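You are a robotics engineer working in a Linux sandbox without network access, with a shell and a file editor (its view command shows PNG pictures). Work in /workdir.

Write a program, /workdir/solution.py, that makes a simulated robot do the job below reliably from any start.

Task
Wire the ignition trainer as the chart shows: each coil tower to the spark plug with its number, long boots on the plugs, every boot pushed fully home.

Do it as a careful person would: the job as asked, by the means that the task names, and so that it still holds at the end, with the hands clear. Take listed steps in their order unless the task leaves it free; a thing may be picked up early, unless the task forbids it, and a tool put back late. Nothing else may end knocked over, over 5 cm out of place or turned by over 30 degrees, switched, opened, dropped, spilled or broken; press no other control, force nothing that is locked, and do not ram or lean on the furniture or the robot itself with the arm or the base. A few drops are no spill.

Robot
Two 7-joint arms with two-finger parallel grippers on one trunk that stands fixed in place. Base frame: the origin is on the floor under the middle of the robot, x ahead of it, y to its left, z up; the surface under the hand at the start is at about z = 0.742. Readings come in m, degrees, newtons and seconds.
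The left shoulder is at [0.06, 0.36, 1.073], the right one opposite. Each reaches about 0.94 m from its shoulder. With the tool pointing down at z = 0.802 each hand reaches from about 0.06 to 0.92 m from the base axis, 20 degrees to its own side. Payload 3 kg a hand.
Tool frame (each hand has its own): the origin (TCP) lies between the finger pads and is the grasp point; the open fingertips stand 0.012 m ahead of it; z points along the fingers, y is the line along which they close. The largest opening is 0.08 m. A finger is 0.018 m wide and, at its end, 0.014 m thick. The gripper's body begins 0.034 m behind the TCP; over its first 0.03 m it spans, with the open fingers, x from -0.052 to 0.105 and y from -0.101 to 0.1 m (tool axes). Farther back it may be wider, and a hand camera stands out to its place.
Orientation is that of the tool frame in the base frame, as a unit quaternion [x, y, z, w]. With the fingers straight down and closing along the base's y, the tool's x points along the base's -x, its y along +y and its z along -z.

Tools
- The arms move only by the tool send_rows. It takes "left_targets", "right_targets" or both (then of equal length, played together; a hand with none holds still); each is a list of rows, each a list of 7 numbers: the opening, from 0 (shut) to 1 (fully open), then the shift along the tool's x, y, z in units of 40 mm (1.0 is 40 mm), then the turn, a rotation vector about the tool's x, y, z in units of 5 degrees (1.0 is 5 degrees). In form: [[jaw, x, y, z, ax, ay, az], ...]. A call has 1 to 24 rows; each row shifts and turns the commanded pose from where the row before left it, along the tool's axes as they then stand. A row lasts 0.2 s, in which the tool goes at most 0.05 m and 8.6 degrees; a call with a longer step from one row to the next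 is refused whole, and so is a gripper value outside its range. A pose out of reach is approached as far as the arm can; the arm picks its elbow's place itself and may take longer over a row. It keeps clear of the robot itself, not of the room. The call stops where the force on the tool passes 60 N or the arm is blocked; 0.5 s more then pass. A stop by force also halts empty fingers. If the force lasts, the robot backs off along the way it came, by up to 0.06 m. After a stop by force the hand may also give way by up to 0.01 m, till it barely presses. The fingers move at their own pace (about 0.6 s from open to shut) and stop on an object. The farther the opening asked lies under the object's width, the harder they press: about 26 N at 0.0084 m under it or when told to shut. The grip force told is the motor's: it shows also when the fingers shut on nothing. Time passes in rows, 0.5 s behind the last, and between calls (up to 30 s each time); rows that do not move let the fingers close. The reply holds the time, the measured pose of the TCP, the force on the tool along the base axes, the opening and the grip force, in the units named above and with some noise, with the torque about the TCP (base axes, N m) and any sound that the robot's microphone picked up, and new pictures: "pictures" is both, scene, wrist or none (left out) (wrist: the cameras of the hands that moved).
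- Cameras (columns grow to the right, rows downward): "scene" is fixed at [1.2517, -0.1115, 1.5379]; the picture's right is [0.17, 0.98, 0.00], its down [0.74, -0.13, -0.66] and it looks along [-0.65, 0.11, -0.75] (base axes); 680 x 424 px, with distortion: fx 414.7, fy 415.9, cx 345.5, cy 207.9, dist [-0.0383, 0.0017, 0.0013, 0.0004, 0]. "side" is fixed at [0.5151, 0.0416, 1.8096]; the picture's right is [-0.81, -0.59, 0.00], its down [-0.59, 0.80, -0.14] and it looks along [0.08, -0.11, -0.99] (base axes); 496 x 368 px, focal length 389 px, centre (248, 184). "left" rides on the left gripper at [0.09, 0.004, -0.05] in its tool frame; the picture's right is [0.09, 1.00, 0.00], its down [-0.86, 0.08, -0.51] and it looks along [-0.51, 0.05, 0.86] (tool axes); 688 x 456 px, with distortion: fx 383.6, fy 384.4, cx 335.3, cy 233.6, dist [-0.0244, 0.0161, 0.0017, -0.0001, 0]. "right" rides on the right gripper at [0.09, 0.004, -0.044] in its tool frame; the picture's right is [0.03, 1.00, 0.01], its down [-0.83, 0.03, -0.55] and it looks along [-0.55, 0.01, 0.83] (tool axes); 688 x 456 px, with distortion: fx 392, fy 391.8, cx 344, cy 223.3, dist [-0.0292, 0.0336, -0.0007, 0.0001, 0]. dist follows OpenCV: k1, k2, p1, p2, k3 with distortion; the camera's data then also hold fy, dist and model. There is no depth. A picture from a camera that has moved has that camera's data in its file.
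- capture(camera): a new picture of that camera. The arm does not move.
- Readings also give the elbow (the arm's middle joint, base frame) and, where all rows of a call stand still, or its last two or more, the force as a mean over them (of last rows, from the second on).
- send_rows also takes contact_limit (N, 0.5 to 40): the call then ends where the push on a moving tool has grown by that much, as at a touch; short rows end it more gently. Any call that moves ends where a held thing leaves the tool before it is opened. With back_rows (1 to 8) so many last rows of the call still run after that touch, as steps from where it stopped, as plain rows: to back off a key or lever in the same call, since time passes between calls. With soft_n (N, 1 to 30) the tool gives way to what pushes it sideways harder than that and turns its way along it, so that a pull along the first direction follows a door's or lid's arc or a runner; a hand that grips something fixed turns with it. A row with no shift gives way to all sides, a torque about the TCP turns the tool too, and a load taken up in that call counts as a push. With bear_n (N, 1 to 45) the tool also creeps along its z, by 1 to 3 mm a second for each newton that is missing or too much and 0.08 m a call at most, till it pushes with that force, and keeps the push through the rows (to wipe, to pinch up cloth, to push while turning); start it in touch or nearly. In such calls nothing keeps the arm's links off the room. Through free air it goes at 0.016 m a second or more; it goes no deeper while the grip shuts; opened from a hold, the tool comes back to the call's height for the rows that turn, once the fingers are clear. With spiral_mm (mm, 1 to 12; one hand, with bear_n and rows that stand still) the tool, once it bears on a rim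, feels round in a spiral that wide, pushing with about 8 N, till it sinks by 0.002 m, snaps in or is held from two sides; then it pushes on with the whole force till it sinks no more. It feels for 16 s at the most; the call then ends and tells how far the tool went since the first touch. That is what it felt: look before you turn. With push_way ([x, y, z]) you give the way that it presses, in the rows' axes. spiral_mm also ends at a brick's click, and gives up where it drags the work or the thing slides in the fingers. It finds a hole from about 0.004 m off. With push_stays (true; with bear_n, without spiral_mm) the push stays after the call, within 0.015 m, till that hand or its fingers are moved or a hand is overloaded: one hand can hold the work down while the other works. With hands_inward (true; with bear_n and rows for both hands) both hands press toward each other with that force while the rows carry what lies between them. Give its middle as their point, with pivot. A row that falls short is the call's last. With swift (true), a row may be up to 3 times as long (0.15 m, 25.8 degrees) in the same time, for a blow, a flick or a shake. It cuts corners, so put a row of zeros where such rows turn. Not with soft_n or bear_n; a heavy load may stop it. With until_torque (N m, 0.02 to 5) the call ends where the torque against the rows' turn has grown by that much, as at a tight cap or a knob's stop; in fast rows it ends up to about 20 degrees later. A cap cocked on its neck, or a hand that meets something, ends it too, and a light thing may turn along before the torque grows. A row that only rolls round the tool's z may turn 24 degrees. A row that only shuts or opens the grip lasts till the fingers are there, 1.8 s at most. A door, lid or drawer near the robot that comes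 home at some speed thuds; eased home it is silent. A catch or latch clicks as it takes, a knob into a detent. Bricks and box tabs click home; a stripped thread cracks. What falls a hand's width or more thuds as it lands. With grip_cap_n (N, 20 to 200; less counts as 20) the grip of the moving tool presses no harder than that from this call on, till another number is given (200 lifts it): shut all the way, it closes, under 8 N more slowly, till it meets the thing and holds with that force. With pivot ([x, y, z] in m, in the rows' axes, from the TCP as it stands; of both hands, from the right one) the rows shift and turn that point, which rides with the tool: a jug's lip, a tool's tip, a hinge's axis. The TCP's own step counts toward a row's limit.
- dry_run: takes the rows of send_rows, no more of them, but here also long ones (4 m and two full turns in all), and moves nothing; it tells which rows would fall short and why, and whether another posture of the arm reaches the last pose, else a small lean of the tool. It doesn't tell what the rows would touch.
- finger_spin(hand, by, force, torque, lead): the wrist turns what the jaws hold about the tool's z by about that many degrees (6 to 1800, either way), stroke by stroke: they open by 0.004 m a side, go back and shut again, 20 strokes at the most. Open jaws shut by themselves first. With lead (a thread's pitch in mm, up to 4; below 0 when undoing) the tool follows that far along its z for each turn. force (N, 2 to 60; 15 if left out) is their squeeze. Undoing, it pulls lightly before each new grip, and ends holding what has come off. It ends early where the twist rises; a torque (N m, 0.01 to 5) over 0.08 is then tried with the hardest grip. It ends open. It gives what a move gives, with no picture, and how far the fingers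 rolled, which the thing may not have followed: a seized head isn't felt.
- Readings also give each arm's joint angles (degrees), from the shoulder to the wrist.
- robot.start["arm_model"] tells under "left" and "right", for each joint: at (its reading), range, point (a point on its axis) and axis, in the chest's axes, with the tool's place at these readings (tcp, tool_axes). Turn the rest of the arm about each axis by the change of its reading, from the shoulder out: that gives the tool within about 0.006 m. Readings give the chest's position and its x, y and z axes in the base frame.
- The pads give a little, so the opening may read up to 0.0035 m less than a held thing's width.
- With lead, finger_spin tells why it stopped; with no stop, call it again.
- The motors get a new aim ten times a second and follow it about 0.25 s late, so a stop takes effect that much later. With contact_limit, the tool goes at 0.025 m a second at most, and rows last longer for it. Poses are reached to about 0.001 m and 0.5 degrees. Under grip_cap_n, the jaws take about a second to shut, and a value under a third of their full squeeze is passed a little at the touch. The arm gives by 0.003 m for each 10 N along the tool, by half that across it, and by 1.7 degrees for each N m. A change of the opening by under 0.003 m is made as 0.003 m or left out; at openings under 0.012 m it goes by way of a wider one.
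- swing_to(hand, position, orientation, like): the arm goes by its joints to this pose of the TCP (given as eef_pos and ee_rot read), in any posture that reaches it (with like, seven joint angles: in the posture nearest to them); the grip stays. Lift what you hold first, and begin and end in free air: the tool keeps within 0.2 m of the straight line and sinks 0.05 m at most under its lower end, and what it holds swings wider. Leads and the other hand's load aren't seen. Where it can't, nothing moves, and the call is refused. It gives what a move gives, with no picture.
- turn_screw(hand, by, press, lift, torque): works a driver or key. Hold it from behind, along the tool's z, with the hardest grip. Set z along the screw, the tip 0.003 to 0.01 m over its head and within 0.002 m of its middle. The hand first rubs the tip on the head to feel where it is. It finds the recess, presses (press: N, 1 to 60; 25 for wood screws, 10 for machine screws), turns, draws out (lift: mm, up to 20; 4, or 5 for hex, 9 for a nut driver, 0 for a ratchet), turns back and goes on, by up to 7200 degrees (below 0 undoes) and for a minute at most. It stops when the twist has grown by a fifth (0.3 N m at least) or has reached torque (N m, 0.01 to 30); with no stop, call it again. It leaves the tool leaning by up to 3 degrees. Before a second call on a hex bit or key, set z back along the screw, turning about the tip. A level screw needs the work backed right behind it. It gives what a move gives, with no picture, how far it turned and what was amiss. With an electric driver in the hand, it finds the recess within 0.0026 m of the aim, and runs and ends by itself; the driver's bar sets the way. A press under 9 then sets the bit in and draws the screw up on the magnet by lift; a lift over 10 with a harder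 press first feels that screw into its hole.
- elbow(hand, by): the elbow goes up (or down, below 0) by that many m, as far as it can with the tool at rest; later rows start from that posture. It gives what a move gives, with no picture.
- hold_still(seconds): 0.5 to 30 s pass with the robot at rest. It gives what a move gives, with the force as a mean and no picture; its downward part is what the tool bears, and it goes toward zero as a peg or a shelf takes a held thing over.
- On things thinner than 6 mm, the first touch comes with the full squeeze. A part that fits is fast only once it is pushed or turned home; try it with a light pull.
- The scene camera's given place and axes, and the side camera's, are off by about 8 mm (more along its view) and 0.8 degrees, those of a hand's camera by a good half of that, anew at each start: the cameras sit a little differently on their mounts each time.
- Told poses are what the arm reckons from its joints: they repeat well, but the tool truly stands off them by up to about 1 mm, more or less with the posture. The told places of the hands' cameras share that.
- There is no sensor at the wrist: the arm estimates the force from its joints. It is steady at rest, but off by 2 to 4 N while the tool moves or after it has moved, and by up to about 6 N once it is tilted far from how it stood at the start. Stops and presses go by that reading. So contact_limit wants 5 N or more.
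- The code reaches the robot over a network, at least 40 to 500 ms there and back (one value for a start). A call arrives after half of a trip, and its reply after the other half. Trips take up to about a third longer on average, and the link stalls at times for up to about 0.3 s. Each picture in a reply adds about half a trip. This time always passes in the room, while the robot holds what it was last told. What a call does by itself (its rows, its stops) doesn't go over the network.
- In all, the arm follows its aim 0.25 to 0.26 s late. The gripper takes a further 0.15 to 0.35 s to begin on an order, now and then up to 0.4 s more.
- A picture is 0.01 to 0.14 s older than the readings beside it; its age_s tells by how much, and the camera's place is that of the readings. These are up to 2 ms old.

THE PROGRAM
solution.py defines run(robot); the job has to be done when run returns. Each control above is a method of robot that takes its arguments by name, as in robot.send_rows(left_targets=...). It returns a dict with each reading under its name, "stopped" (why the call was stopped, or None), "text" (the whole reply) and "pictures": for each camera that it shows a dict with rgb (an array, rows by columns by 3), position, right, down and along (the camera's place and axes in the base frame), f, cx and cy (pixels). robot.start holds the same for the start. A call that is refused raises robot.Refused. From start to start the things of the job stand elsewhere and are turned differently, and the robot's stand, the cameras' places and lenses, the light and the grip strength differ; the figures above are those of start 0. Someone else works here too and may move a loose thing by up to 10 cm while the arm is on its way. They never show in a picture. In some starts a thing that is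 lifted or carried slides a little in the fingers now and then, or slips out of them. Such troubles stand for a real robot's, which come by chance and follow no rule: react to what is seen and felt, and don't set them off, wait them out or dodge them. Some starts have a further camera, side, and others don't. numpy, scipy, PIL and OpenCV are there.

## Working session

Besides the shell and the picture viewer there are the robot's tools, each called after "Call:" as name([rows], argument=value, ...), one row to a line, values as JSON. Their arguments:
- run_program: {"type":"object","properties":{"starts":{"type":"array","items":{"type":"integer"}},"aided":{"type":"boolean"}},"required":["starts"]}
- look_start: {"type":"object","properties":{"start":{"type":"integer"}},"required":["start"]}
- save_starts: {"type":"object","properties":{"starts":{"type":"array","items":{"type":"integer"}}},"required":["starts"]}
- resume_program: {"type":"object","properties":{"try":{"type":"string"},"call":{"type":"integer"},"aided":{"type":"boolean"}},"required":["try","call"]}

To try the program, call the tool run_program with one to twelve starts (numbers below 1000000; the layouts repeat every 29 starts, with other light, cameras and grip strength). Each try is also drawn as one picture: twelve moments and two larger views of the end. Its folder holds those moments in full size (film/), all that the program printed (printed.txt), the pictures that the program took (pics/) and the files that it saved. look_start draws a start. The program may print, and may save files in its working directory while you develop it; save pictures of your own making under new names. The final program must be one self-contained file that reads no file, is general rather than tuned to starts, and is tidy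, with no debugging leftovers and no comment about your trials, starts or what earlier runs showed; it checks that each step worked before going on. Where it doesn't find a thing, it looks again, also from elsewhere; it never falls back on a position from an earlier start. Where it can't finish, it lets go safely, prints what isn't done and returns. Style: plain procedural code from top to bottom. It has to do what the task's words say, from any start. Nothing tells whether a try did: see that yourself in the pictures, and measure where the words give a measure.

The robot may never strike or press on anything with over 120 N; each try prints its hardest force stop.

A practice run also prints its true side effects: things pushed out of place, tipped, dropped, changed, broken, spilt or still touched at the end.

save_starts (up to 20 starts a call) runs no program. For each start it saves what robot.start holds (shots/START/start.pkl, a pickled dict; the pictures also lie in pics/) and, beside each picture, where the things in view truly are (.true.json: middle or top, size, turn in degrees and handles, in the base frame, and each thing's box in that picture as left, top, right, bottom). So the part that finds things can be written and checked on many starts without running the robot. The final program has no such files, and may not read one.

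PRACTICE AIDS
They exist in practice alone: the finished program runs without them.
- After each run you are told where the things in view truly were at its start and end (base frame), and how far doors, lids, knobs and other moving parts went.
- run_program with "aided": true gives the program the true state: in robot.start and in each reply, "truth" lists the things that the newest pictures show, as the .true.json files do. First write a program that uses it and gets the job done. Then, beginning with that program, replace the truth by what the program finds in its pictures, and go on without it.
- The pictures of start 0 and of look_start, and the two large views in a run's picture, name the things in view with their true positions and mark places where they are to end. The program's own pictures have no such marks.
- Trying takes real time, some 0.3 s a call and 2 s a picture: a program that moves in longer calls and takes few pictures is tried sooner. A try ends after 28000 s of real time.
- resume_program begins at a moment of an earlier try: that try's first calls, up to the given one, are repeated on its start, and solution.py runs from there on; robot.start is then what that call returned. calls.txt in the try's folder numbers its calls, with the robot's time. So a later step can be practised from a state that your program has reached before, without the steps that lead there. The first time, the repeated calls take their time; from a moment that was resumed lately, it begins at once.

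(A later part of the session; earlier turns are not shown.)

```bash
cd /workdir && cat src/h_plan.py src/i_act.py src/t_main.py
```

```text
# ---------------------------------------------------------------- choosing what to do next

def lead_balls(lead):
    """A lead as a chain of balls [x, y, z, radius, cost of a finger's touch, cost of the hand's touch]."""
    ends = []
    for boot in lead["boots"]:
        along = np.linspace(0.006, boot["kind"]["length"] - 0.006, BOOT_BALLS)
        costs = [4, 4] if boot["post"] is None else [100, 100]
        ends.append(np.c_[boot_point(boot, along), np.tile([boot["kind"]["radius"], *costs], (BOOT_BALLS, 1))])
    return np.r_[ends[0][::-1], np.c_[lead["cable"], np.tile([CABLE_RADIUS, 0.7, 0.1], (len(lead["cable"]), 1))], ends[1]]


def trainer_balls():
    """The posts, and the edges of the plate, the heads, their covers and the chart, as balls."""
    balls = [[x, y, POST_Z, radius] for y in POST_Y[PLUGS] for x, radius in [(-0.009, 0.0035), (0.002, 0.006)]]
    balls += [[x, y, POST_Z, radius] for y in POST_Y for x, radius in [(0.007, 0.007), (0.017, 0.007), (0.03, 0.01)]]
    for x, z, end in [(0.03, 0.002, 0.36), (0.04, 0.03, 0.33), (0.04, 0.075, 0.33), (0.075, 0.1, 0.33),
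                      (0.12, 0.1, 0.36), (0.13, 0.25, 0.36)]:
        balls += [[x, y, z, 0.006] for y in np.linspace(-end, end, 60)]
    return np.c_[balls, np.full((len(balls), 2), 100)]


def crowding(job, hand, pose, opening, balls, margin=0.003):
    """The cost of all that the hand would touch, or nearly, as it goes along its fingers to the pose."""
    x, y, z = ((balls[:, :3] - pose[:3]) @ tool_axes(pose)).T
    (tip, _, thin), (root, wide, thick) = FINGER_SECTIONS
    lens = job["mount"][hand][0]
    jaws = np.max([abs(x) - wide, abs(y) - opening / 2 - np.interp(z, [root, tip], [thick, thin]), z - tip], 0)
    body = np.max([abs(x) - 0.042, abs(y) - 0.102, z - root], 0)
    camera = np.max([abs(x - lens[0] - 0.005) - 0.03, abs(y - lens[1]) - 0.025, z - lens[2] - 0.016], 0)
    gaps = np.c_[jaws, np.minimum(body, camera)] - balls[:, 3:4]
    return (balls[:, 4:] * np.clip(1 - gaps / margin, 0, 1.5)).sum()


def strain(job, hand, pose):
    """A cost that rises as the pose nears the limits of the arm."""
    reach, turn = stretch(job, hand, pose), abs(wrist_turn(job, hand, pose)[0])
    across = -SIDES[hand] * pose[1]
    return (np.maximum([(reach - 0.65) / 0.025, (0.29 - reach) / 0.025, (turn - 125) / 12, across / 0.25], 0) ** 3).sum()


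def grasp_at(hand, point, angles, radius):
    """A grasp on a round thing whose axis runs through the point, with the fingertips just off the table."""
    opening = 2 * radius + 0.009 if radius > CABLE_RADIUS else 0.022
    pose = np.r_[point, angles]
    slopes = np.abs(tool_axes(pose)[2])
    lowest = point[2] - slopes @ [FINGER_SECTIONS[0][1], opening / 2 + FINGER_SECTIONS[0][2], FINGERTIP]
    depth = max(0.003, ((0.002 if radius > CABLE_RADIUS else 0.0005) - lowest) / slopes[2])
    return {"hand": hand, "pose": drawn_back(pose, depth), "depth": depth, "opening": opening, "radius": radius}


def boot_grasp(hand, boot, grip, pitch, roll):
    """A grasp on a boot, grip from its tail, with the camera over its cable."""
    grasp = grasp_at(hand, boot_point(boot, grip), [boot["pose"][3], boot["pose"][4] + pitch, roll], boot["kind"]["radius"])
    return dict(grasp, boot=boot, grip=grip, pitch=pitch, roll=roll)


def post_pose(grasp, post, short_by):
    """The pose at which the held boot is that much short of home on the post."""
    point = boot_point(home_boot(post), grasp["grip"] - short_by)
    return drawn_back(np.r_[point, 0, grasp["pitch"], 0], grasp["depth"])


def repeats(places, pose, within):
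    """A cost for trying again what has been tried at one of the places."""
    return 2.5 * sum(np.linalg.norm(pose[:3] - place) < within for place in places)


def grasp_cost(job, grasp, balls):
    hand, pose = grasp["hand"], grasp["pose"]
    lens_z = pose[2] + tool_axes(pose)[2] @ job["mount"][hand][0]
    return (crowding(job, hand, pose, grasp["opening"], balls) + strain(job, hand, pose) + repeats(job["failed"], pose, 0.02)
            + abs(pose[4]) / 25 + abs(pose[5]) / 4 + 100 * (lens_z < 0.03 or grasp["depth"] > FINGERTIP + 0.001))


def grasps_for(job, lead, boot, others):
    """All grasps, with their costs, on a loose boot and on its half of the cable."""
    order = 1 if boot["kind"] is LONG else -1
    own, cable = lead_balls(lead)[::order], lead["cable"][::order]
    on_boot, on_cable = [], []
    if boot["score"] > 0.45:
        for choice in itertools.product(SIDES, [boot], boot["kind"]["grips"], (0, 8, 15), (0, 6, -6)):
            grasp = boot_grasp(*choice)
            cost = grasp_cost(job, grasp, np.r_[others, own[BOOT_BALLS + 2:]])
            on_boot.append(dict(grasp, cost=cost + 20 * (grasp["grip"] - 0.025), slack=CABLE_LENGTH))
    for k in range(3, 40, 2):
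        balls = np.r_[others, np.delete(own, np.arange(-2, 3) + BOOT_BALLS + k, 0)]
        for hand, turn, pitch in itertools.product(SIDES, (0, 22, -22, 180, 158, -158), (0, 15, -15, -30)):
            grasp = grasp_at(hand, cable[k], [yaw_of(cable[k - 1] - cable[k + 1]) + turn, pitch, 0], CABLE_RADIUS)
            steepness = abs(unit(cable[k - 1] - cable[k + 1])[2])
            cost = grasp_cost(job, grasp, balls) + abs(np.sin(np.radians(turn))) + 3 * steepness
            cost += k * (0.15 if seated_boot(lead) else 0.02)
            on_cable.append(dict(grasp, cost=cost, boot=boot, pitch=pitch, piece=cable[k - 2:k + 3], slack=CABLE_LENGTH - k * TRACE_STEP))
    return on_boot, on_cable


def seated_boot(lead):
    return next((boot for boot in lead["boots"] if boot["post"] is not None), None)


def open_posts(job, lead):
    """The posts that the lead's next boot may go on: a free plug, or the one that matches its first boot's."""
    if seated_boot(lead):
        return [job["partner"][seated_boot(lead)["post"]]]
    return [plug for plug in PLUGS if not {plug, job["partner"][plug]} & job["seated"]]


def plug_cost(job, lead, leads, plug):
    """What speaks against taking this loose lead to that plug now.

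    It should not lie under another lead nor come to lie on a loose one, its bend should carry its
    short boot to the plug's outer side, and leads that lie far out need the plugs on their side.
    """
    side, cable, cost = np.sign(POST_Y[plug]), lead["cable"], 0
    spare = sum(side * POST_Y[post] > 0 for post in open_posts(job, lead)) - 1
    for other in (each for each in leads if each is not lead):
        apart, nearest = cKDTree(other["cable"][:, :2]).query(cable[:, :2])
        cost += (apart < 0.006) @ np.clip(0.4 + 100 * (other["cable"][nearest, 2] - cable[:, 2]), 0, 0.8)
        if not seated_boot(other):
            x, y, _, _, weights, _ = lead_balls(other).T
            outside = side * (y - POST_Y[plug])
            covered = (x > -0.21) & (side * (y - POST_Y[job["partner"][plug]]) > -0.02) & (outside < 0.27)
            cost += covered @ (weights * np.where(outside < 0.02, 0.06, 0.02))
            spare -= side * other["boots"][0]["pose"][1] > 0.15
    steps = np.diff(cable[::3], axis=0)
    course = np.unwrap(np.arctan2(steps[:, 1], steps[:, 0]))
    return cost + 5 * (side * (course[-1] - course[0]) > 0) + 8 * (spare < 0)


def way_to_post(plan, start):
    """The poses through which the held boot goes to its post: where it is lifted, and where it is lowered."""
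    before = post_pose(plan, plan["post"], plan["boot"]["kind"]["depth"] + 0.01)
    if seated_boot(plan["lead"]):
        over = np.r_[-0.07, (start[1] + before[1]) / 2, 0.22, before[3:]]
        return [at_height(start, 0.13), over], [over, at_height(before, 0.13), before]
    outside = np.r_[-0.07, before[1] + 0.25 * np.sign(before[1]), 0.33, before[3:]]
    return way_up(start, HANG), [at_height(outside, HANG), outside, raised(before, 0.03), before]


def way_up(start, height):
    """The poses that lift a lead, away from the posts and from the table's edge."""
    clear = start + [np.clip(-0.16 - start[0], -0.08, 0.05), 0, 0, 0, 0, 0]
    return [raised(start, 0.02), at_height(clear, min(height, HIGH)), at_height(clear, height)]


def way_to_clear_place(job, plan, start):
    """The poses through which what is held goes to a place where its boot lies free and handy."""
    hand, pose, boot, fixed = plan["hand"], plan["pose"], plan["boot"], seated_boot(plan["lead"])
    chord = boot_point(boot, 0.05) - drawn_back(pose, -plan["depth"])[:3]
    posts = [np.array([0, POST_Y[post] * (1 if fixed else 2), POST_Z, 0, 15, 0]) for post in open_posts(job, plan["lead"])]
    reach = {each: min([strain(job, each, post) for post in posts], default=0) for each in SIDES}
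    tree, options = cKDTree(plan["others"][:, :2]), []
    for x, y, yaw in itertools.product(np.arange(-0.25, -0.03, 0.03), np.arange(-0.6, 0.61, 0.03), range(-100, 101, 20)):
        later = np.array([x, y, 0.014, yaw, 0, 0])
        point = np.r_[x, y, plan["radius"]] - (np.linalg.norm(chord) - 0.025) * heading(yaw)
        goal = grasp_at(hand, point, [pose[3] + yaw - yaw_of(chord), plan["pitch"], 0], plan["radius"])["pose"]
        leg = later[:2] - np.outer(np.linspace(-0.03, 0.23, 14), heading(yaw)[:2])
        cost = 2 * np.linalg.norm(goal[:2] - start[:2]) + strain(job, hand, goal) + repeats(job["laid"], goal, 0.05)
        cost += crowding(job, hand, goal, plan["opening"], plan["others"])
        cost += 0.5 * crowding(job, hand, later, 0.028, plan["others"], 0.03)
        cost += min(strain(job, each, later) + reach[each] for each in SIDES)
        if fixed:
            cost += 30 * np.linalg.norm(leg[-1] - [-0.22, fixed["pose"][1]])
            cost += 100 * max(np.linalg.norm(goal[:3] - fixed["pose"][:3]) - 0.8 * plan["slack"], 0)
        else:
            cost += 0.4 * np.clip(1.5 - tree.query(leg)[0] / 0.06, 0, 1).sum()
            cost += 100 * max(SAFE_X + 0.06 * abs(heading(yaw)[1]) - leg[:, 0].min(), leg[:, 0].max() + 0.01, 0)
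        options.append((cost, goal, yaw))
    _, goal, yaw = min(options, key=lambda option: option[0])
    if fixed:
        return way_up(start, 0.13), [at_height(goal, 0.13), raised(goal, 0.002)]
    return way_up(start, HANG), [at_height(goal, HANG) + np.r_[0.07 * heading(yaw), 0, 0, 0], raised(goal, 0.002)]


def make_plans(job, leads):
    """All that could be done next, best first: to put a boot on a post, or to lay it where it is handier."""
    plans = []
    for lead in filter(loose_boots, leads):
        others = np.concatenate([trainer_balls()] + [lead_balls(each) for each in leads if each is not lead])
        if seated_boot(lead):
            costs = {post: -15 for post in open_posts(job, lead)}
        else:
            overhang = max(SAFE_X - lead["cable"][:, 0].mean(), 0)
            costs = {plug: plug_cost(job, lead, leads, plug) - min(200 * overhang, 8) for plug in open_posts(job, lead)}
        for boot in loose_boots(lead):
            on_boot, on_cable = grasps_for(job, lead, boot, others)
            options = [(grasp, None, 3 + min(costs.values(), default=0)) for grasp in on_boot + on_cable]
            if lead["margin"] >= SURE_PAIR or not seated_boot(lead):
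                options += [(grasp, post, costs[post] + strain(job, grasp["hand"], post_pose(grasp, post, 0)))
                            for grasp in on_boot for post in costs
                            if post in boot["kind"]["posts"] and SIDES[grasp["hand"]] * POST_Y[post] > -0.15]
            plans += [dict(grasp, post=post, lead=lead, others=others, cost=grasp["cost"] + cost)
                      for grasp, post, cost in options if grasp["cost"] < 25 and cost < 40]
    return sorted(plans, key=lambda plan: plan["cost"])


def way_for(job, plan, start):
    return way_to_clear_place(job, plan, start) if plan["post"] is None else way_to_post(plan, start)


def choose_plan(job, leads):
    """The best plan that the arm can follow from end to end."""
    refused = []
    for plan in make_plans(job, leads):
        hand, pose = plan["hand"], plan["pose"]
        key = (hand, plan["post"], *np.round(pose / [0.03, 0.03, 1, 40, 7, 100]))
        if key not in refused and len(refused) < 40:
            up, down = way_for(job, plan, pose)
            plan["goal"] = down[-1]  #DBG
            move_both(job, {each: lookout(job, each, *REST) for each in SIDES if each != hand})
            if can_follow(job, hand, at_height(pose, HIGH), pose, *up, *down):
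                return plan
            refused.append(key)
    return None


# ---------------------------------------------------------------- handling the leads

def seen_again(job, plan):
    """The plan, corrected by a close look from above its grasp; None if the lead is no longer there."""
    view = look(job, plan["hand"])
    if "piece" in plan:
        piece = plan["piece"]
        ways = unit(np.gradient(piece, axis=0))
        shifts = np.outer(np.arange(-0.006, 0.0061, 0.001), unit(np.cross(ways[2], [0, 0, 1])))
        costs = [cable_costs([view, view], piece + shift, ways).mean() + 20 * np.linalg.norm(shift) for shift in shifts]
        log(job, 'cable again', np.round(costs, 2))  #DBG
        return dict(plan, pose=plan["pose"] + np.r_[shifts[np.argmin(costs)], 0, 0, 0]) if min(costs) < 0.6 else None
    old = plan["boot"]
    boot = fit_boot([view] * 2 + job["views"], old["kind"], old["pose"], [0.002, 0.002, 0.002, 5, 4])
    close = boot_scores([view], old["kind"], boot["pose"][None])[0]
    log(job, 'boot again', mm(old["pose"]), mm(boot["pose"]), round(boot["score"], 2), round(close, 2))  #DBG
    if close < 0.35:
        return None
    if boot_point(boot, plan["grip"])[2] < old["kind"]["radius"] + 0.0025 and abs(boot["pose"][4]) < 6:
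        boot["pose"][[2, 4]] = old["kind"]["radius"], 0
    return dict(plan, **boot_grasp(plan["hand"], boot, plan["grip"], plan["pitch"], plan["roll"]))


def let_go(job, hand, opening):
    set_jaw(job, hand, opening)
    move(job, hand, drawn_back(pose_of(job, hand), 0.05), contact_limit=15)


def rise(job, hand):
    """Raise the empty hand. Where a cable holds it back, it turns and slips out from under it."""
    for turn in (0, 30, -60, 60, -60):
        here = pose_of(job, hand)
        aside = here + np.r_[0.03 * heading(here[3]), turn, 0, 0] * (turn != 0)
        aside[[0, 2]] = min(aside[0], max(here[0], -0.06)), max(here[2] - 0.02 * (turn != 0), min(here[2], 0.12))
        if move(job, hand, aside, drawn_back(aside, max(HIGH + 0.03 - aside[2], 0)), contact_limit=15):
            return


def pick_up(job, plan):
    """Take hold as planned. Gives the plan with the grasp as it turned out, or None."""
    hand = plan["hand"]
    job["jaw"][hand] = plan["opening"] / FULL_OPENING
    above = drawn_back(plan["pose"], 0.07)
    plan = move(job, hand, at_height(above, max(HIGH, above[2])), above) and seen_again(job, plan)
    if not plan:
        return None
    pose = plan["pose"]
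    if move(job, hand, drawn_back(pose, 0.035), step=0.02):
        move(job, hand, pose, step=0.012, contact_limit=8)
    depth = plan["depth"] + (pose[:3] - pose_of(job, hand)[:3]) @ tool_axes(pose)[:, 2]
    if depth < FINGERTIP + 0.001:
        squeeze = 2 * plan["radius"] - set_jaw(job, hand, 0)
        log(job, 'shut', 'depth %.1f (%.1f) squeeze %.1f' % (1000 * depth, 1000 * plan["depth"], 1000 * squeeze), job["reply"][hand + "_gripper_force"])  #DBG
        if -0.0015 < squeeze < 0.004:
            return dict(plan, depth=depth)
    let_go(job, hand, plan["opening"])
    return None


def holds(job, plan):
    return job["reply"][plan["hand"] + "_finger_gap"] > 2 * plan["radius"] - 0.005


def carry(job, plan):
    """Carry what is held to its post, or without one to a clear place. True if it has come there."""
    hand = plan["hand"]
    up, down = way_for(job, plan, pose_of(job, hand))
    guard = {"contact_limit": 15}
    if move(job, hand, *up, **guard) and move(job, hand, down[0], step=0.03, **(guard if seated_boot(plan["lead"]) else {})):
        move(job, hand, *down[1:], contact_limit=12)
    return holds(job, plan) and np.linalg.norm(pose_of(job, hand)[:3] - down[-1][:3]) < 0.03


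def lay_down(job, plan):
    """Lower what is held till it touches down, clear of the posts, and let it go."""
    hand, here = plan["hand"], pose_of(job, plan["hand"])
    low = grasp_at(hand, np.r_[here[:2], plan["radius"] + 0.002], here[3:], plan["radius"])["pose"]
    while crowding(job, hand, low, plan["opening"], trainer_balls(), 0.01) > 0:
        low[0] -= 0.01
    if holds(job, plan) and here[2] > 0.035:
        move(job, hand, at_height(low, here[2]), low, contact_limit=10)
    job["laid"].append(pose_of(job, hand)[:3])
    let_go(job, hand, plan["opening"])


def grip_now(job, plan):
    """How far from its tail the held boot is gripped now, by the hand's camera; None if that isn't seen."""
    pose = pose_of(job, plan["hand"])
    axis = heading(pose[3], pose[4] - plan["pitch"])
    offset = tail_offset(look(job, plan["hand"]), drawn_back(pose, -plan["depth"])[:3] - plan["grip"] * axis, axis)
    log(job, 'in hand', offset)  #DBG
    return None if offset is None else plan["grip"] - offset


def snapped(job):
    return "snap" in str(job["reply"].get("heard"))


def push_hard(job, hand, by):
    """Push straight toward the trainer, slowly, by that much at most. True if a boot snaps home."""
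    move(job, hand, pose_of(job, hand) + [by, 0, 0, 0, 0, 0], step=max(0.0018, by / 23), contact_limit=40)
    return snapped(job)


def put_on(job, plan):
    """Push the held boot on its post, feeling for the tip. Gives whether it is on, and whether it snapped home."""
    hand, post, kind = plan["hand"], plan["post"], plan["boot"]["kind"]
    before = post_pose(plan, post, kind["depth"] + 0.01)
    for lift in (0, 0.004, -0.004):
        grip = grip_now(job, plan) if holds(job, plan) else None
        if grip is None or not TAPER < grip < kind["length"] - 0.004:
            break
        held = dict(plan, grip=grip)
        move(job, hand, raised(post_pose(held, post, kind["depth"] + 0.004), lift), contact_limit=15)
        way = tool_axes(pose_of(job, hand))[0].tolist()
        send(job, {hand: still_rows(job, hand, 4)}, bear_n=36, spiral_mm=6, push_way=way)
        off = post_pose(held, post, 0) - pose_of(job, hand)
        log(job, 'off', mm(-off))  #DBG
        if snapped(job) or off[0] < kind["depth"] / 2 and np.linalg.norm(off[1:3]) < 0.008:
            return True, snapped(job) or push_hard(job, hand, max(off[0], 0) + 0.018)
        move(job, hand, np.r_[before[0], pose_of(job, hand)[1:]], before, step=0.01)
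    return False, False


def short_of_home(view, post):
    """How far the boot on the post lacks of being home, by a close view; None if none is seen there."""
    offset = tail_offset(view, home_boot(post)["pose"][:3], heading(0))
    log(None, 'home?', post, offset)  #DBG
    return None if offset is None else -offset


def press_home(job, hand, post, pitch, heard):
    """Check the boot on the post, and press on its shoulder from behind till it is home. True if it is."""
    tail = home_boot(post)["pose"][:3]
    for attempt in range(3):
        lack = short_of_home(look(job, hand), post)
        home = lack is not None and lack < HOME_WITHIN * (2 if heard else 1)
        if lack is None or home and (heard or attempt) or attempt == 2:
            return home
        behind = drawn_back(np.r_[tail - [max(lack, 0) + 0.012, 0, 0], 0, pitch, 0], 0.003)
        move(job, hand, raised(behind, 0.04), behind, step=0.012, contact_limit=10)
        set_jaw(job, hand, 0.0092)
        heard = push_hard(job, hand, max(lack, 0) + 0.03)
        move(job, hand, behind, step=0.01)
        let_go(job, hand, 0.027)


def carry_out(job, plan):
    """Do what the plan says. True if it worked."""
    hand, post = plan["hand"], plan["post"]
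    plan = pick_up(job, plan)
    if not plan:
        return False
    arrived = carry(job, plan)
    if arrived and post is not None:
        on, heard = put_on(job, plan)
        if on:
            let_go(job, hand, plan["opening"])
            if press_home(job, hand, post, plan["pitch"], heard):
                job["seated"].add(post)
            return post in job["seated"]
        carry(job, dict(plan, post=None))
    lay_down(job, plan)
    return arrived and post is None


def check_posts(job):
    """Take a close look at every seated boot; press it home if it has worked loose, or note that it is off."""
    for hand, side in SIDES.items():
        move_both(job, {each: lookout(job, each, *REST) for each in SIDES})
        job["jaw"][hand] = 0.027 / FULL_OPENING
        for post in sorted((post for post in job["seated"] if side * POST_Y[post] > 0), key=lambda post: -abs(POST_Y[post])):
            move(job, hand, np.r_[home_boot(post)["pose"][:2] + [0.02, 0], 0.13, 0, 8, 0])
            lack = short_of_home(look(job, hand), post)
            if (lack is None or lack > HOME_WITHIN) and not press_home(job, hand, post, 8, False):
                job["seated"].remove(post)
        rise(job, hand)


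# ---------------------------------------------------------------- the job

def wire(job):
    """Wire the trainer. Gives what is left undone, or None."""
    views = find_trainer(job)
    numbers = views and read_numbers(views)
    if numbers is None:
        return "the trainer and its numbers were not found, and no lead is fitted"
    job["partner"] = [next(k for k in range(12) if k != post and numbers[k] == numbers[post]) for post in range(12)]
    for _ in range(MOST_STEPS):
        leads = survey(job)
        plan = choose_plan(job, leads)
        if plan is None:
            continue
        log(job, 'PLAN', plan["hand"], 'long' if plan["boot"]["kind"] is LONG else 'short', 'cable %.0f' % (1000 * (CABLE_LENGTH - plan["slack"])) if "piece" in plan else 'boot', 'post', plan["post"], 'cost %.1f' % plan["cost"], mm(plan["pose"]), '->', mm(plan["goal"]))  #DBG
        event(job, 'plan', plan={k: v for k, v in plan.items() if k != 'others'})  #DBG
        if not carry_out(job, plan):
            log(job, 'FAILED')  #DBG
            job["failed"].append(plan["pose"][:3])
        elif plan["post"] is not None:
            job["lying"][plan["post"]] = [lead["boots"][1] for lead in leads]
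            job["laid"] = []
        rise(job, plan["hand"])
        if len(job["seated"]) == 12:
            check_posts(job)
        if len(job["seated"]) == 12:
            return None
    names = [("plug " if post in PLUGS else "tower ") + str(numbers[post]) for post in range(12) if post not in job["seated"]]
    return "no boot is home on " + ", ".join(names)


def run(robot):
    start = robot.start
    job = {"robot": robot, "reply": start, "jaw": {hand: 1.0 for hand in SIDES}, "random": np.random.default_rng(0),
           "shoulder": {hand: np.add(start["chest position"], start["arm_model"][hand]["point"][0]) for hand in SIDES},
           "seated": set(), "failed": [], "laid": [], "lying": {}}
    undone = wire(job)
    move_both(job, {hand: lookout(job, hand, *REST) for hand in SIDES})
    print("Not done: " + undone if undone else "All six leads are fitted.")
    print('time %.0f plans %d failed %d pics %d' % (job['reply']['time'], sum(e['kind'] == 'plan' for e in EVENTS), len(job['failed']), len(KEPT)))  #DBG
```

```bash
cd /workdir && cat src/f_boots.py src/g_cables.py
```

```text
# ---------------------------------------------------------------- finding the boots

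def with_maps(job, view):
    """The view with five maps: clear of the fingers, red, black, light and bluish."""
    clear = np.zeros(view["rgb"].shape[:2], np.float32)
    clear[4:-4, 4:-4] = 1
    from_tool = dict(view, place=job["mount"][view["hand"]][0], axes=job["mount"][view["hand"]][1])
    for side in (1, -1):
        corners = [[x * wide, side * (view["gap"] / 2 + y), z] for z, wide, thick in FINGER_SECTIONS
                   for x in (1.1, -1.1) for y in (-0.002, thick + 0.002)]
        cv2.fillConvexPoly(clear, cv2.convexHull(project(from_tool, np.array(corners)).astype(np.int32)), 0)
    pixels = project(view, level_grid([-0.15, 0, 0], 0.17, 0.55, 0.01))
    table = sample(view["rgb"], pixels)[sample(clear, pixels) > 0.9]
    white = np.median(table if len(table) > 20 else view["rgb"].reshape(-1, 3), 0)
    r, g, b = cv2.split(cv2.GaussianBlur(view["rgb"] / np.maximum(white, 1), (0, 0), 0.7))
    red = np.clip((r - (g + b) / 2) / 0.8, 0, 1)
    black = np.clip((0.7 - np.maximum(r, b)) / 0.3, 0, 1)
    return dict(view, maps=np.dstack([clear, red, black, g, np.clip(b - g, -0.02, 0.08)]))


def look(job, hand):
    return with_maps(job, placed(take_picture(job, hand), job["frame"], job["errors"]))


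def boot_scores(views, kind, poses):
    """How well boots at poses [x, y, z of the tail, yaw, rise] fit the views, from 0 to about 1."""
    along = np.linspace(0.008, kind["length"] - 0.004, 6)
    radius = np.interp(along, [0, TAPER], [0.0045, kind["radius"]])
    rings = [np.c_[along, side * radius + np.sign(side) * more, front * radius] for side, more, front in
             [(0, 0, 1), (1, -0.002, 0.3), (-1, -0.002, 0.3), (1, 0.002, 0), (-1, 0.002, 0)]]
    cable = [[s, t, CABLE_RADIUS] for t in (0, 0.0045, -0.0045) for s in (0.002, -0.002, -0.006, -0.01)]
    probes = np.concatenate(rings + [cable]).astype(np.float32)
    tails, axis = poses[:, :3], heading(poses[:, 3], poses[:, 4])
    total, count = 0, 0.2
    for view in views:
        side = unit(np.cross(view["place"] - tails, axis))
        points = tails[:, None] + probes @ np.stack([axis, side, np.cross(axis, side)], 1)
        values = sample(view["maps"], project(view, points))
        _, red, black, light, bluish = values[:, :30].reshape(-1, 5, 6, 5).transpose(3, 0, 1, 2)
        middle, left, right = values[:, 30:, 1].reshape(-1, 3, 4).transpose(1, 0, 2)
        joint = (0.5 * np.minimum(2 * middle[:, 1:], 1).mean(1) + 0.7 * (middle[:, 1] - middle[:, 0])
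                 - 0.9 * np.abs(left - right).mean(1))
        edge = np.abs(light[:, 1:3] - light[:, 3:])
        if kind is LONG:
            body, edge = black[:, :3], np.tanh(edge / 0.4)
        else:
            body = np.clip(1 - black - 3 * red, 0, 1)[:, :3]
            edge = np.tanh(edge / 0.25 + (bluish[:, 1:3] - bluish[:, 3:]) / 0.05) * (red[:, 3:] < 0.1)
        score = np.maximum(joint, 0) * body.mean((1, 2)) ** 2 * np.maximum(0.2 + edge.mean((1, 2)), 0)
        seen = values[..., 0].min(1)
        total, count = total + seen * np.sqrt(score), count + seen
    sunk = kind["radius"] - tails[:, 2] - np.minimum(TAPER * axis[:, 2], kind["length"] * axis[:, 2])
    return total / count - 30 * np.maximum(sunk, 0) - np.clip(-3 * sunk, 0, 0.04) - 0.04 * np.abs(axis[:, 2])


def fit_boot(views, kind, pose, spread):
    """The boot that fits the views best near that pose."""
    noise = np.random.default_rng(0).normal(size=(8, 200, 5))
    for steps in noise:
        poses = pose + steps * spread
        scores = boot_scores(views, kind, poses)
        best = poses[np.argsort(-scores)[:16]]
        pose, spread = best.mean(0), 0.7 * best.std(0) + 0.3 * np.asarray(spread)
    return {"kind": kind, "pose": pose, "score": scores.max(), "post": None}


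def boot_point(boot, from_tail):
    return boot["pose"][:3] + np.multiply.outer(from_tail, heading(*boot["pose"][3:]))


def alike(boot, other):
    """Whether two boots take up much the same room."""
    return np.linalg.norm(boot_point(boot, 0.02) - boot_point(other, 0.02)) < 0.013


def behind_posts(points):
    return (points[..., 0] > 0.06) & (abs(points[..., 1]) < 0.42)


def find_boots(views, kind, seated):
    """The likeliest loose boots of a kind. They are sought where the red of a cable has a corner."""
    guesses = []
    grid = level_grid([-0.16, 0, kind["radius"]], 0.28, 0.78, 0.002)
    around = np.array(list(itertools.product([-0.003, 0, 0.003], [-0.003, 0, 0.003], [0], range(0, 360, 15), [0])))
    for view in views:
        red = sample(view["maps"][..., 1], project(view, grid))
        corners = cv2.goodFeaturesToTrack(red, 90, 0.04, 4, mask=np.uint8(~behind_posts(grid)), blockSize=4)
        for j, i in [] if corners is None else corners[:, 0].astype(int):
            poses = np.r_[grid[i, j], 0, 0] + around
            scores = boot_scores([view], kind, poses)
            if scores.max() > 0.25:
                ray = np.r_[view["place"] - grid[i, j], 0, 0]
                poses = poses[scores.argmax()] + np.outer(np.arange(0, 0.08, 0.003), ray / ray[2])
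                poses = np.concatenate([poses + [0, 0, 0, 0, rise] for rise in (0, -25)])
                scores = boot_scores(views, kind, poses)
                guesses.append({"pose": poses[scores.argmax()], "score": scores.max()})
    tried, boots = [], []
    for guess in sorted(guesses, key=lambda each: -each["score"]):
        if len(seated + tried) < 13 and not any(alike(guess, boot) for boot in seated + tried):
            tried.append(fit_boot(views, kind, guess["pose"], [0.003, 0.003, 0.003, 10, 8]))
    for boot in sorted(tried, key=lambda each: -each["score"]):
        if boot["score"] > 0.3 and not any(alike(boot, other) for other in seated + boots):
            boots.append(boot)
    return boots[:8 - len(seated)]


def tail_offset(view, tail, axis):
    """How far a boot's tail is ahead of its expected place, along its axis; None if it isn't seen."""
    offsets = np.arange(0.012, -0.035, -0.00025)
    side = unit(np.cross(view["place"] - tail, axis))
    line = tail + CABLE_RADIUS * np.cross(axis, side) + np.outer(offsets, axis)
    red = np.mean([sample(view["maps"][..., 1], project(view, line + t * side)) for t in (-0.001, 0, 0.001)], 0)
    first = np.argmax(red > 0.4 * red.max())
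    return offsets[first] if red.max() > 0.2 and first > 0 else None


# ---------------------------------------------------------------- tracing the cables

def cable_view(view, boots):
    """The view with two maps: where a cable would not be hidden by a finger, boot or post, and red."""
    clear = view["maps"][..., 0].copy()
    rods = [(np.array([[0, y, POST_Z], [0.04, y, POST_Z]]), 0.007) for y in POST_Y]
    rods += [(boot_point(boot, np.array([0.012, boot["kind"]["length"] - 0.006])), 0.01)
             for boot in boots if boot["score"] > SURE_BOOT]
    for ends, radius in rods:
        width = 2 * radius * view["focal"][0] / max((ends[0] - view["place"]) @ view["axes"][:, 2], 0.1)
        cv2.line(clear, *project(view, ends).round().astype(int).tolist(), 0, max(round(width), 1))
    return dict(view, maps=np.dstack([clear, view["maps"][..., 1]]))


def cable_costs(views, points, directions):
    """How unlike a cable with that direction each point looks: about 0 on one and 1 beside it."""
    total, count = 0, 1e-6
    for view in views:
        side = 0.004 * unit(np.cross(view["place"] - points, directions))
        values = sample(view["maps"], project(view, np.stack([points, points + side, points - side])))
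        seen, (middle, left, right) = values[0, :, 0], values[..., 1]
        ridge = np.clip((middle - np.maximum(left, right)) / (0.6 * middle + 0.03), 0, 1)
        total, count = total + seen * (np.clip(1 - middle / 0.45, 0, 1) + 0.25 * (1 - ridge)), count + seen
    unseen = 0.15 * np.clip(2 - count, 0, 1) + 0.25 * np.clip(1 - count, 0, 1)
    height = points[:, 2] - CABLE_RADIUS
    sunk = np.minimum(-100 * (height + 0.001), np.where(points[:, 0] < SAFE_X, 0.1, np.inf))
    return total / count + unseen + np.maximum(0.4 * height, sunk) + behind_posts(points)


def overlap(gaps):
    """1 where two points, that far apart, are on the same stretch of cable; else 0."""
    return np.clip(3.2 - 500 * np.sqrt(gaps ** 2 @ [1, 1, 0.3]), 0, 1)


def best_of_each(keys, most):
    """Of rows that are sorted from best to worst, the indices of the first few with each key."""
    codes = np.floor(keys).astype(np.int64) @ 1009 ** np.arange(keys.shape[1])
    order = np.argsort(codes, kind="stable")
    rank = np.arange(len(order)) - np.searchsorted(codes[order], codes[order])
    return np.sort(order[rank < most])


def trace(views, boot, length, taken):
    """The likely courses of that much cable from a boot on, best first, with their costs. They shun taken points."""
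    random, tree = np.random.default_rng(0), cKDTree(taken)
    paths, costs = boot_point(boot, np.array([[0, -TRACE_STEP]])), np.zeros(1)
    for _ in range(round(length / TRACE_STEP) - 1):
        parents = np.arange(5000) % len(paths)
        before = unit(paths[:, -1] - paths[:, -2])[parents]
        ways = unit(before + random.normal(size=(5000, 3)) * random.uniform(0.04, 0.33, (5000, 1)))
        points = paths[parents, -1] + TRACE_STEP * ways
        totals = costs[parents] + BEND_COST * ((ways - before) ** 2).sum(1) + cable_costs(views, points, ways)
        totals += overlap(paths[parents] - points[:, None]).max(1)
        totals += 0.5 * overlap(taken[tree.query(points)[1]] - points)
        kept = np.argsort(totals)
        kept = kept[best_of_each(np.c_[points[kept] / 0.002, ways[kept] / 0.2], 1)]
        kept = kept[best_of_each(points[kept] / [0.007, 0.007, 0.012], 10)][:400]
        paths, costs = np.concatenate([paths[parents[kept]], points[kept, None]], 1), totals[kept]
    return paths[:200], costs[:200]


def trace_half(views, boot, taken):
    return trace(views, boot, CABLE_LENGTH / 2 - TRACE_STEP, taken)


def join_halves(one, other):
    """The best whole cable that two traced halves make, if it has to have a lead's length, and its cost."""
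    chords = other[0][None, :, -1] - one[0][:, None, -1]
    ways = [unit(paths[:, -1] - paths[:, -2]) for paths, _ in (one, other)]
    bends = ((unit(chords) - ways[0][:, None]) ** 2).sum(2) + ((unit(chords) + ways[1]) ** 2).sum(2)
    steps = one[0].shape[1]
    excess = np.linalg.norm(chords, axis=2) + 2 * (steps - 1) * TRACE_STEP - CABLE_LENGTH
    (first, rows), (second, columns) = (np.unique(paths.reshape(-1, 3), axis=0, return_inverse=True)
                                        for paths, _ in (one, other))
    shared = overlap(first[:, None] - second)[:, columns.reshape(-1, steps)].max(2)[rows.reshape(-1, steps)].sum(1)
    costs = one[1][:, None] + other[1] + 0.6 * BEND_COST * bends + (excess / 0.006) ** 2 + np.maximum(shared - 2, 0)
    i, j = np.unravel_index(costs.argmin(), costs.shape)
    return np.r_[one[0][i], other[0][j, ::-1]], costs.min()


def pair_boots(job, views, longs, shorts, taken):
    """The leads, best first: each has its two boots, its cable, and how much worse any other pairing would be."""
    halves = [[trace_half(views, boot, taken) for boot in boots] for boots in (longs, shorts)]
    cables, gains = {}, np.zeros((len(longs), len(shorts)))
    for i, j in np.ndindex(gains.shape):
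        cables[i, j], cost = join_halves(halves[0][i], halves[1][j])
        unmoved = any(alike(shorts[j], boot) for boot in job["lying"].get(longs[i]["post"], []))
        gains[i, j] = max(20 * (min(longs[i]["score"], 0.8) + min(shorts[j]["score"], 0.8)) - 12 * unmoved - cost, 0)
    pairs = linear_sum_assignment(-gains)
    leads = []
    for i, j in sorted(zip(*pairs), key=lambda pair: -gains[pair]):
        others = gains.copy()
        others[i, j] = 0
        margin = gains[pairs].sum() - others[linear_sum_assignment(-others)].sum()
        if gains[i, j] > 0:
            leads.append({"boots": [longs[i], shorts[j]], "cable": cables[i, j], "margin": margin})
            leads[-1]["gain"] = gains[i, j]  #DBG
    return leads


def home_boot(post):
    kind = LONG if post in PLUGS else SHORT
    return {"kind": kind, "pose": np.array([kind["home"], POST_Y[post], POST_Z, 0, 0]), "score": 1, "post": post}


def find_leads(job, views):
    """The leads in the views. Where a boot has no mate, the mate is guessed from the cable's course."""
    seated = {post: home_boot(post) for post in job["seated"]}
    boots = []
    for kind in (LONG, SHORT):
        home = [boot for boot in seated.values() if boot["kind"] is kind]
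        boots.append([boot for boot in home if job["partner"][boot["post"]] not in seated] + find_boots(views, kind, home))
    views = [cable_view(view, boots[0] + boots[1] + list(seated.values())) for view in views]
    leads, taken = [], LABELS
    for plug in PLUGS:
        if plug in seated and job["partner"][plug] in seated:
            ends = [seated[plug], seated[job["partner"][plug]]]
            cable, cost = join_halves(*(trace_half(views, boot, taken) for boot in ends))
            leads.append({"boots": ends, "cable": cable, "margin": np.inf})
            leads[-1]["gain"] = 32 - cost  #DBG
    taken = np.concatenate([LABELS] + [lead["cable"] for lead in leads])
    leads = (leads + pair_boots(job, views, *boots, taken))[:6]
    for boot in sorted(boots[0] + boots[1], key=lambda each: -each["score"]):
        wanted = boot["post"] is not None or len(leads) < 6 and boot["score"] > SURE_BOOT
        if wanted and not any(alike(boot, other) for lead in leads for other in lead["boots"]):
            cable = trace(views, boot, CABLE_LENGTH, np.concatenate([LABELS] + [lead["cable"] for lead in leads]))[0][0]
            order, kind = (1, SHORT) if boot["kind"] is LONG else (-1, LONG)
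            mate = {"kind": kind, "pose": np.r_[cable[-1], yaw_of(cable[-2] - cable[-5]), 0], "score": 0, "post": None}
            leads.append({"boots": [boot, mate][::order], "cable": cable[::order], "margin": 0})
            leads[-1]["gain"] = 0  #DBG
    return leads


def loose_boots(lead):
    return [boot for boot in lead["boots"] if boot["post"] is None]


def survey(job):
    """Look over the table with both hands, never from quite the same places, and longer if something is in doubt."""
    job["jaw"] = {hand: 1.0 for hand in SIDES}
    job["views"], leads = [], []
    for place in LOOKOUTS + job["random"].uniform(-1, 1, (len(LOOKOUTS), 3)) * [0.03, 0.01, 4]:
        move_both(job, {hand: lookout(job, hand, *place) for hand in SIDES})
        job["views"] += [look(job, hand) for hand in SIDES]
        if len(job["views"]) in (6, 10):
            leads = find_leads(job, job["views"])
            log(job, 'survey', len(job["views"]), describe(leads))  #DBG
            if len(leads) == 6 and all(lead["margin"] > SURE_PAIR * (len(loose_boots(lead)) == 1) for lead in leads):
                break
    event(job, 'survey', ids=[v['id'] for v in job["views"]], leads=leads)  #DBG
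    return leads
```

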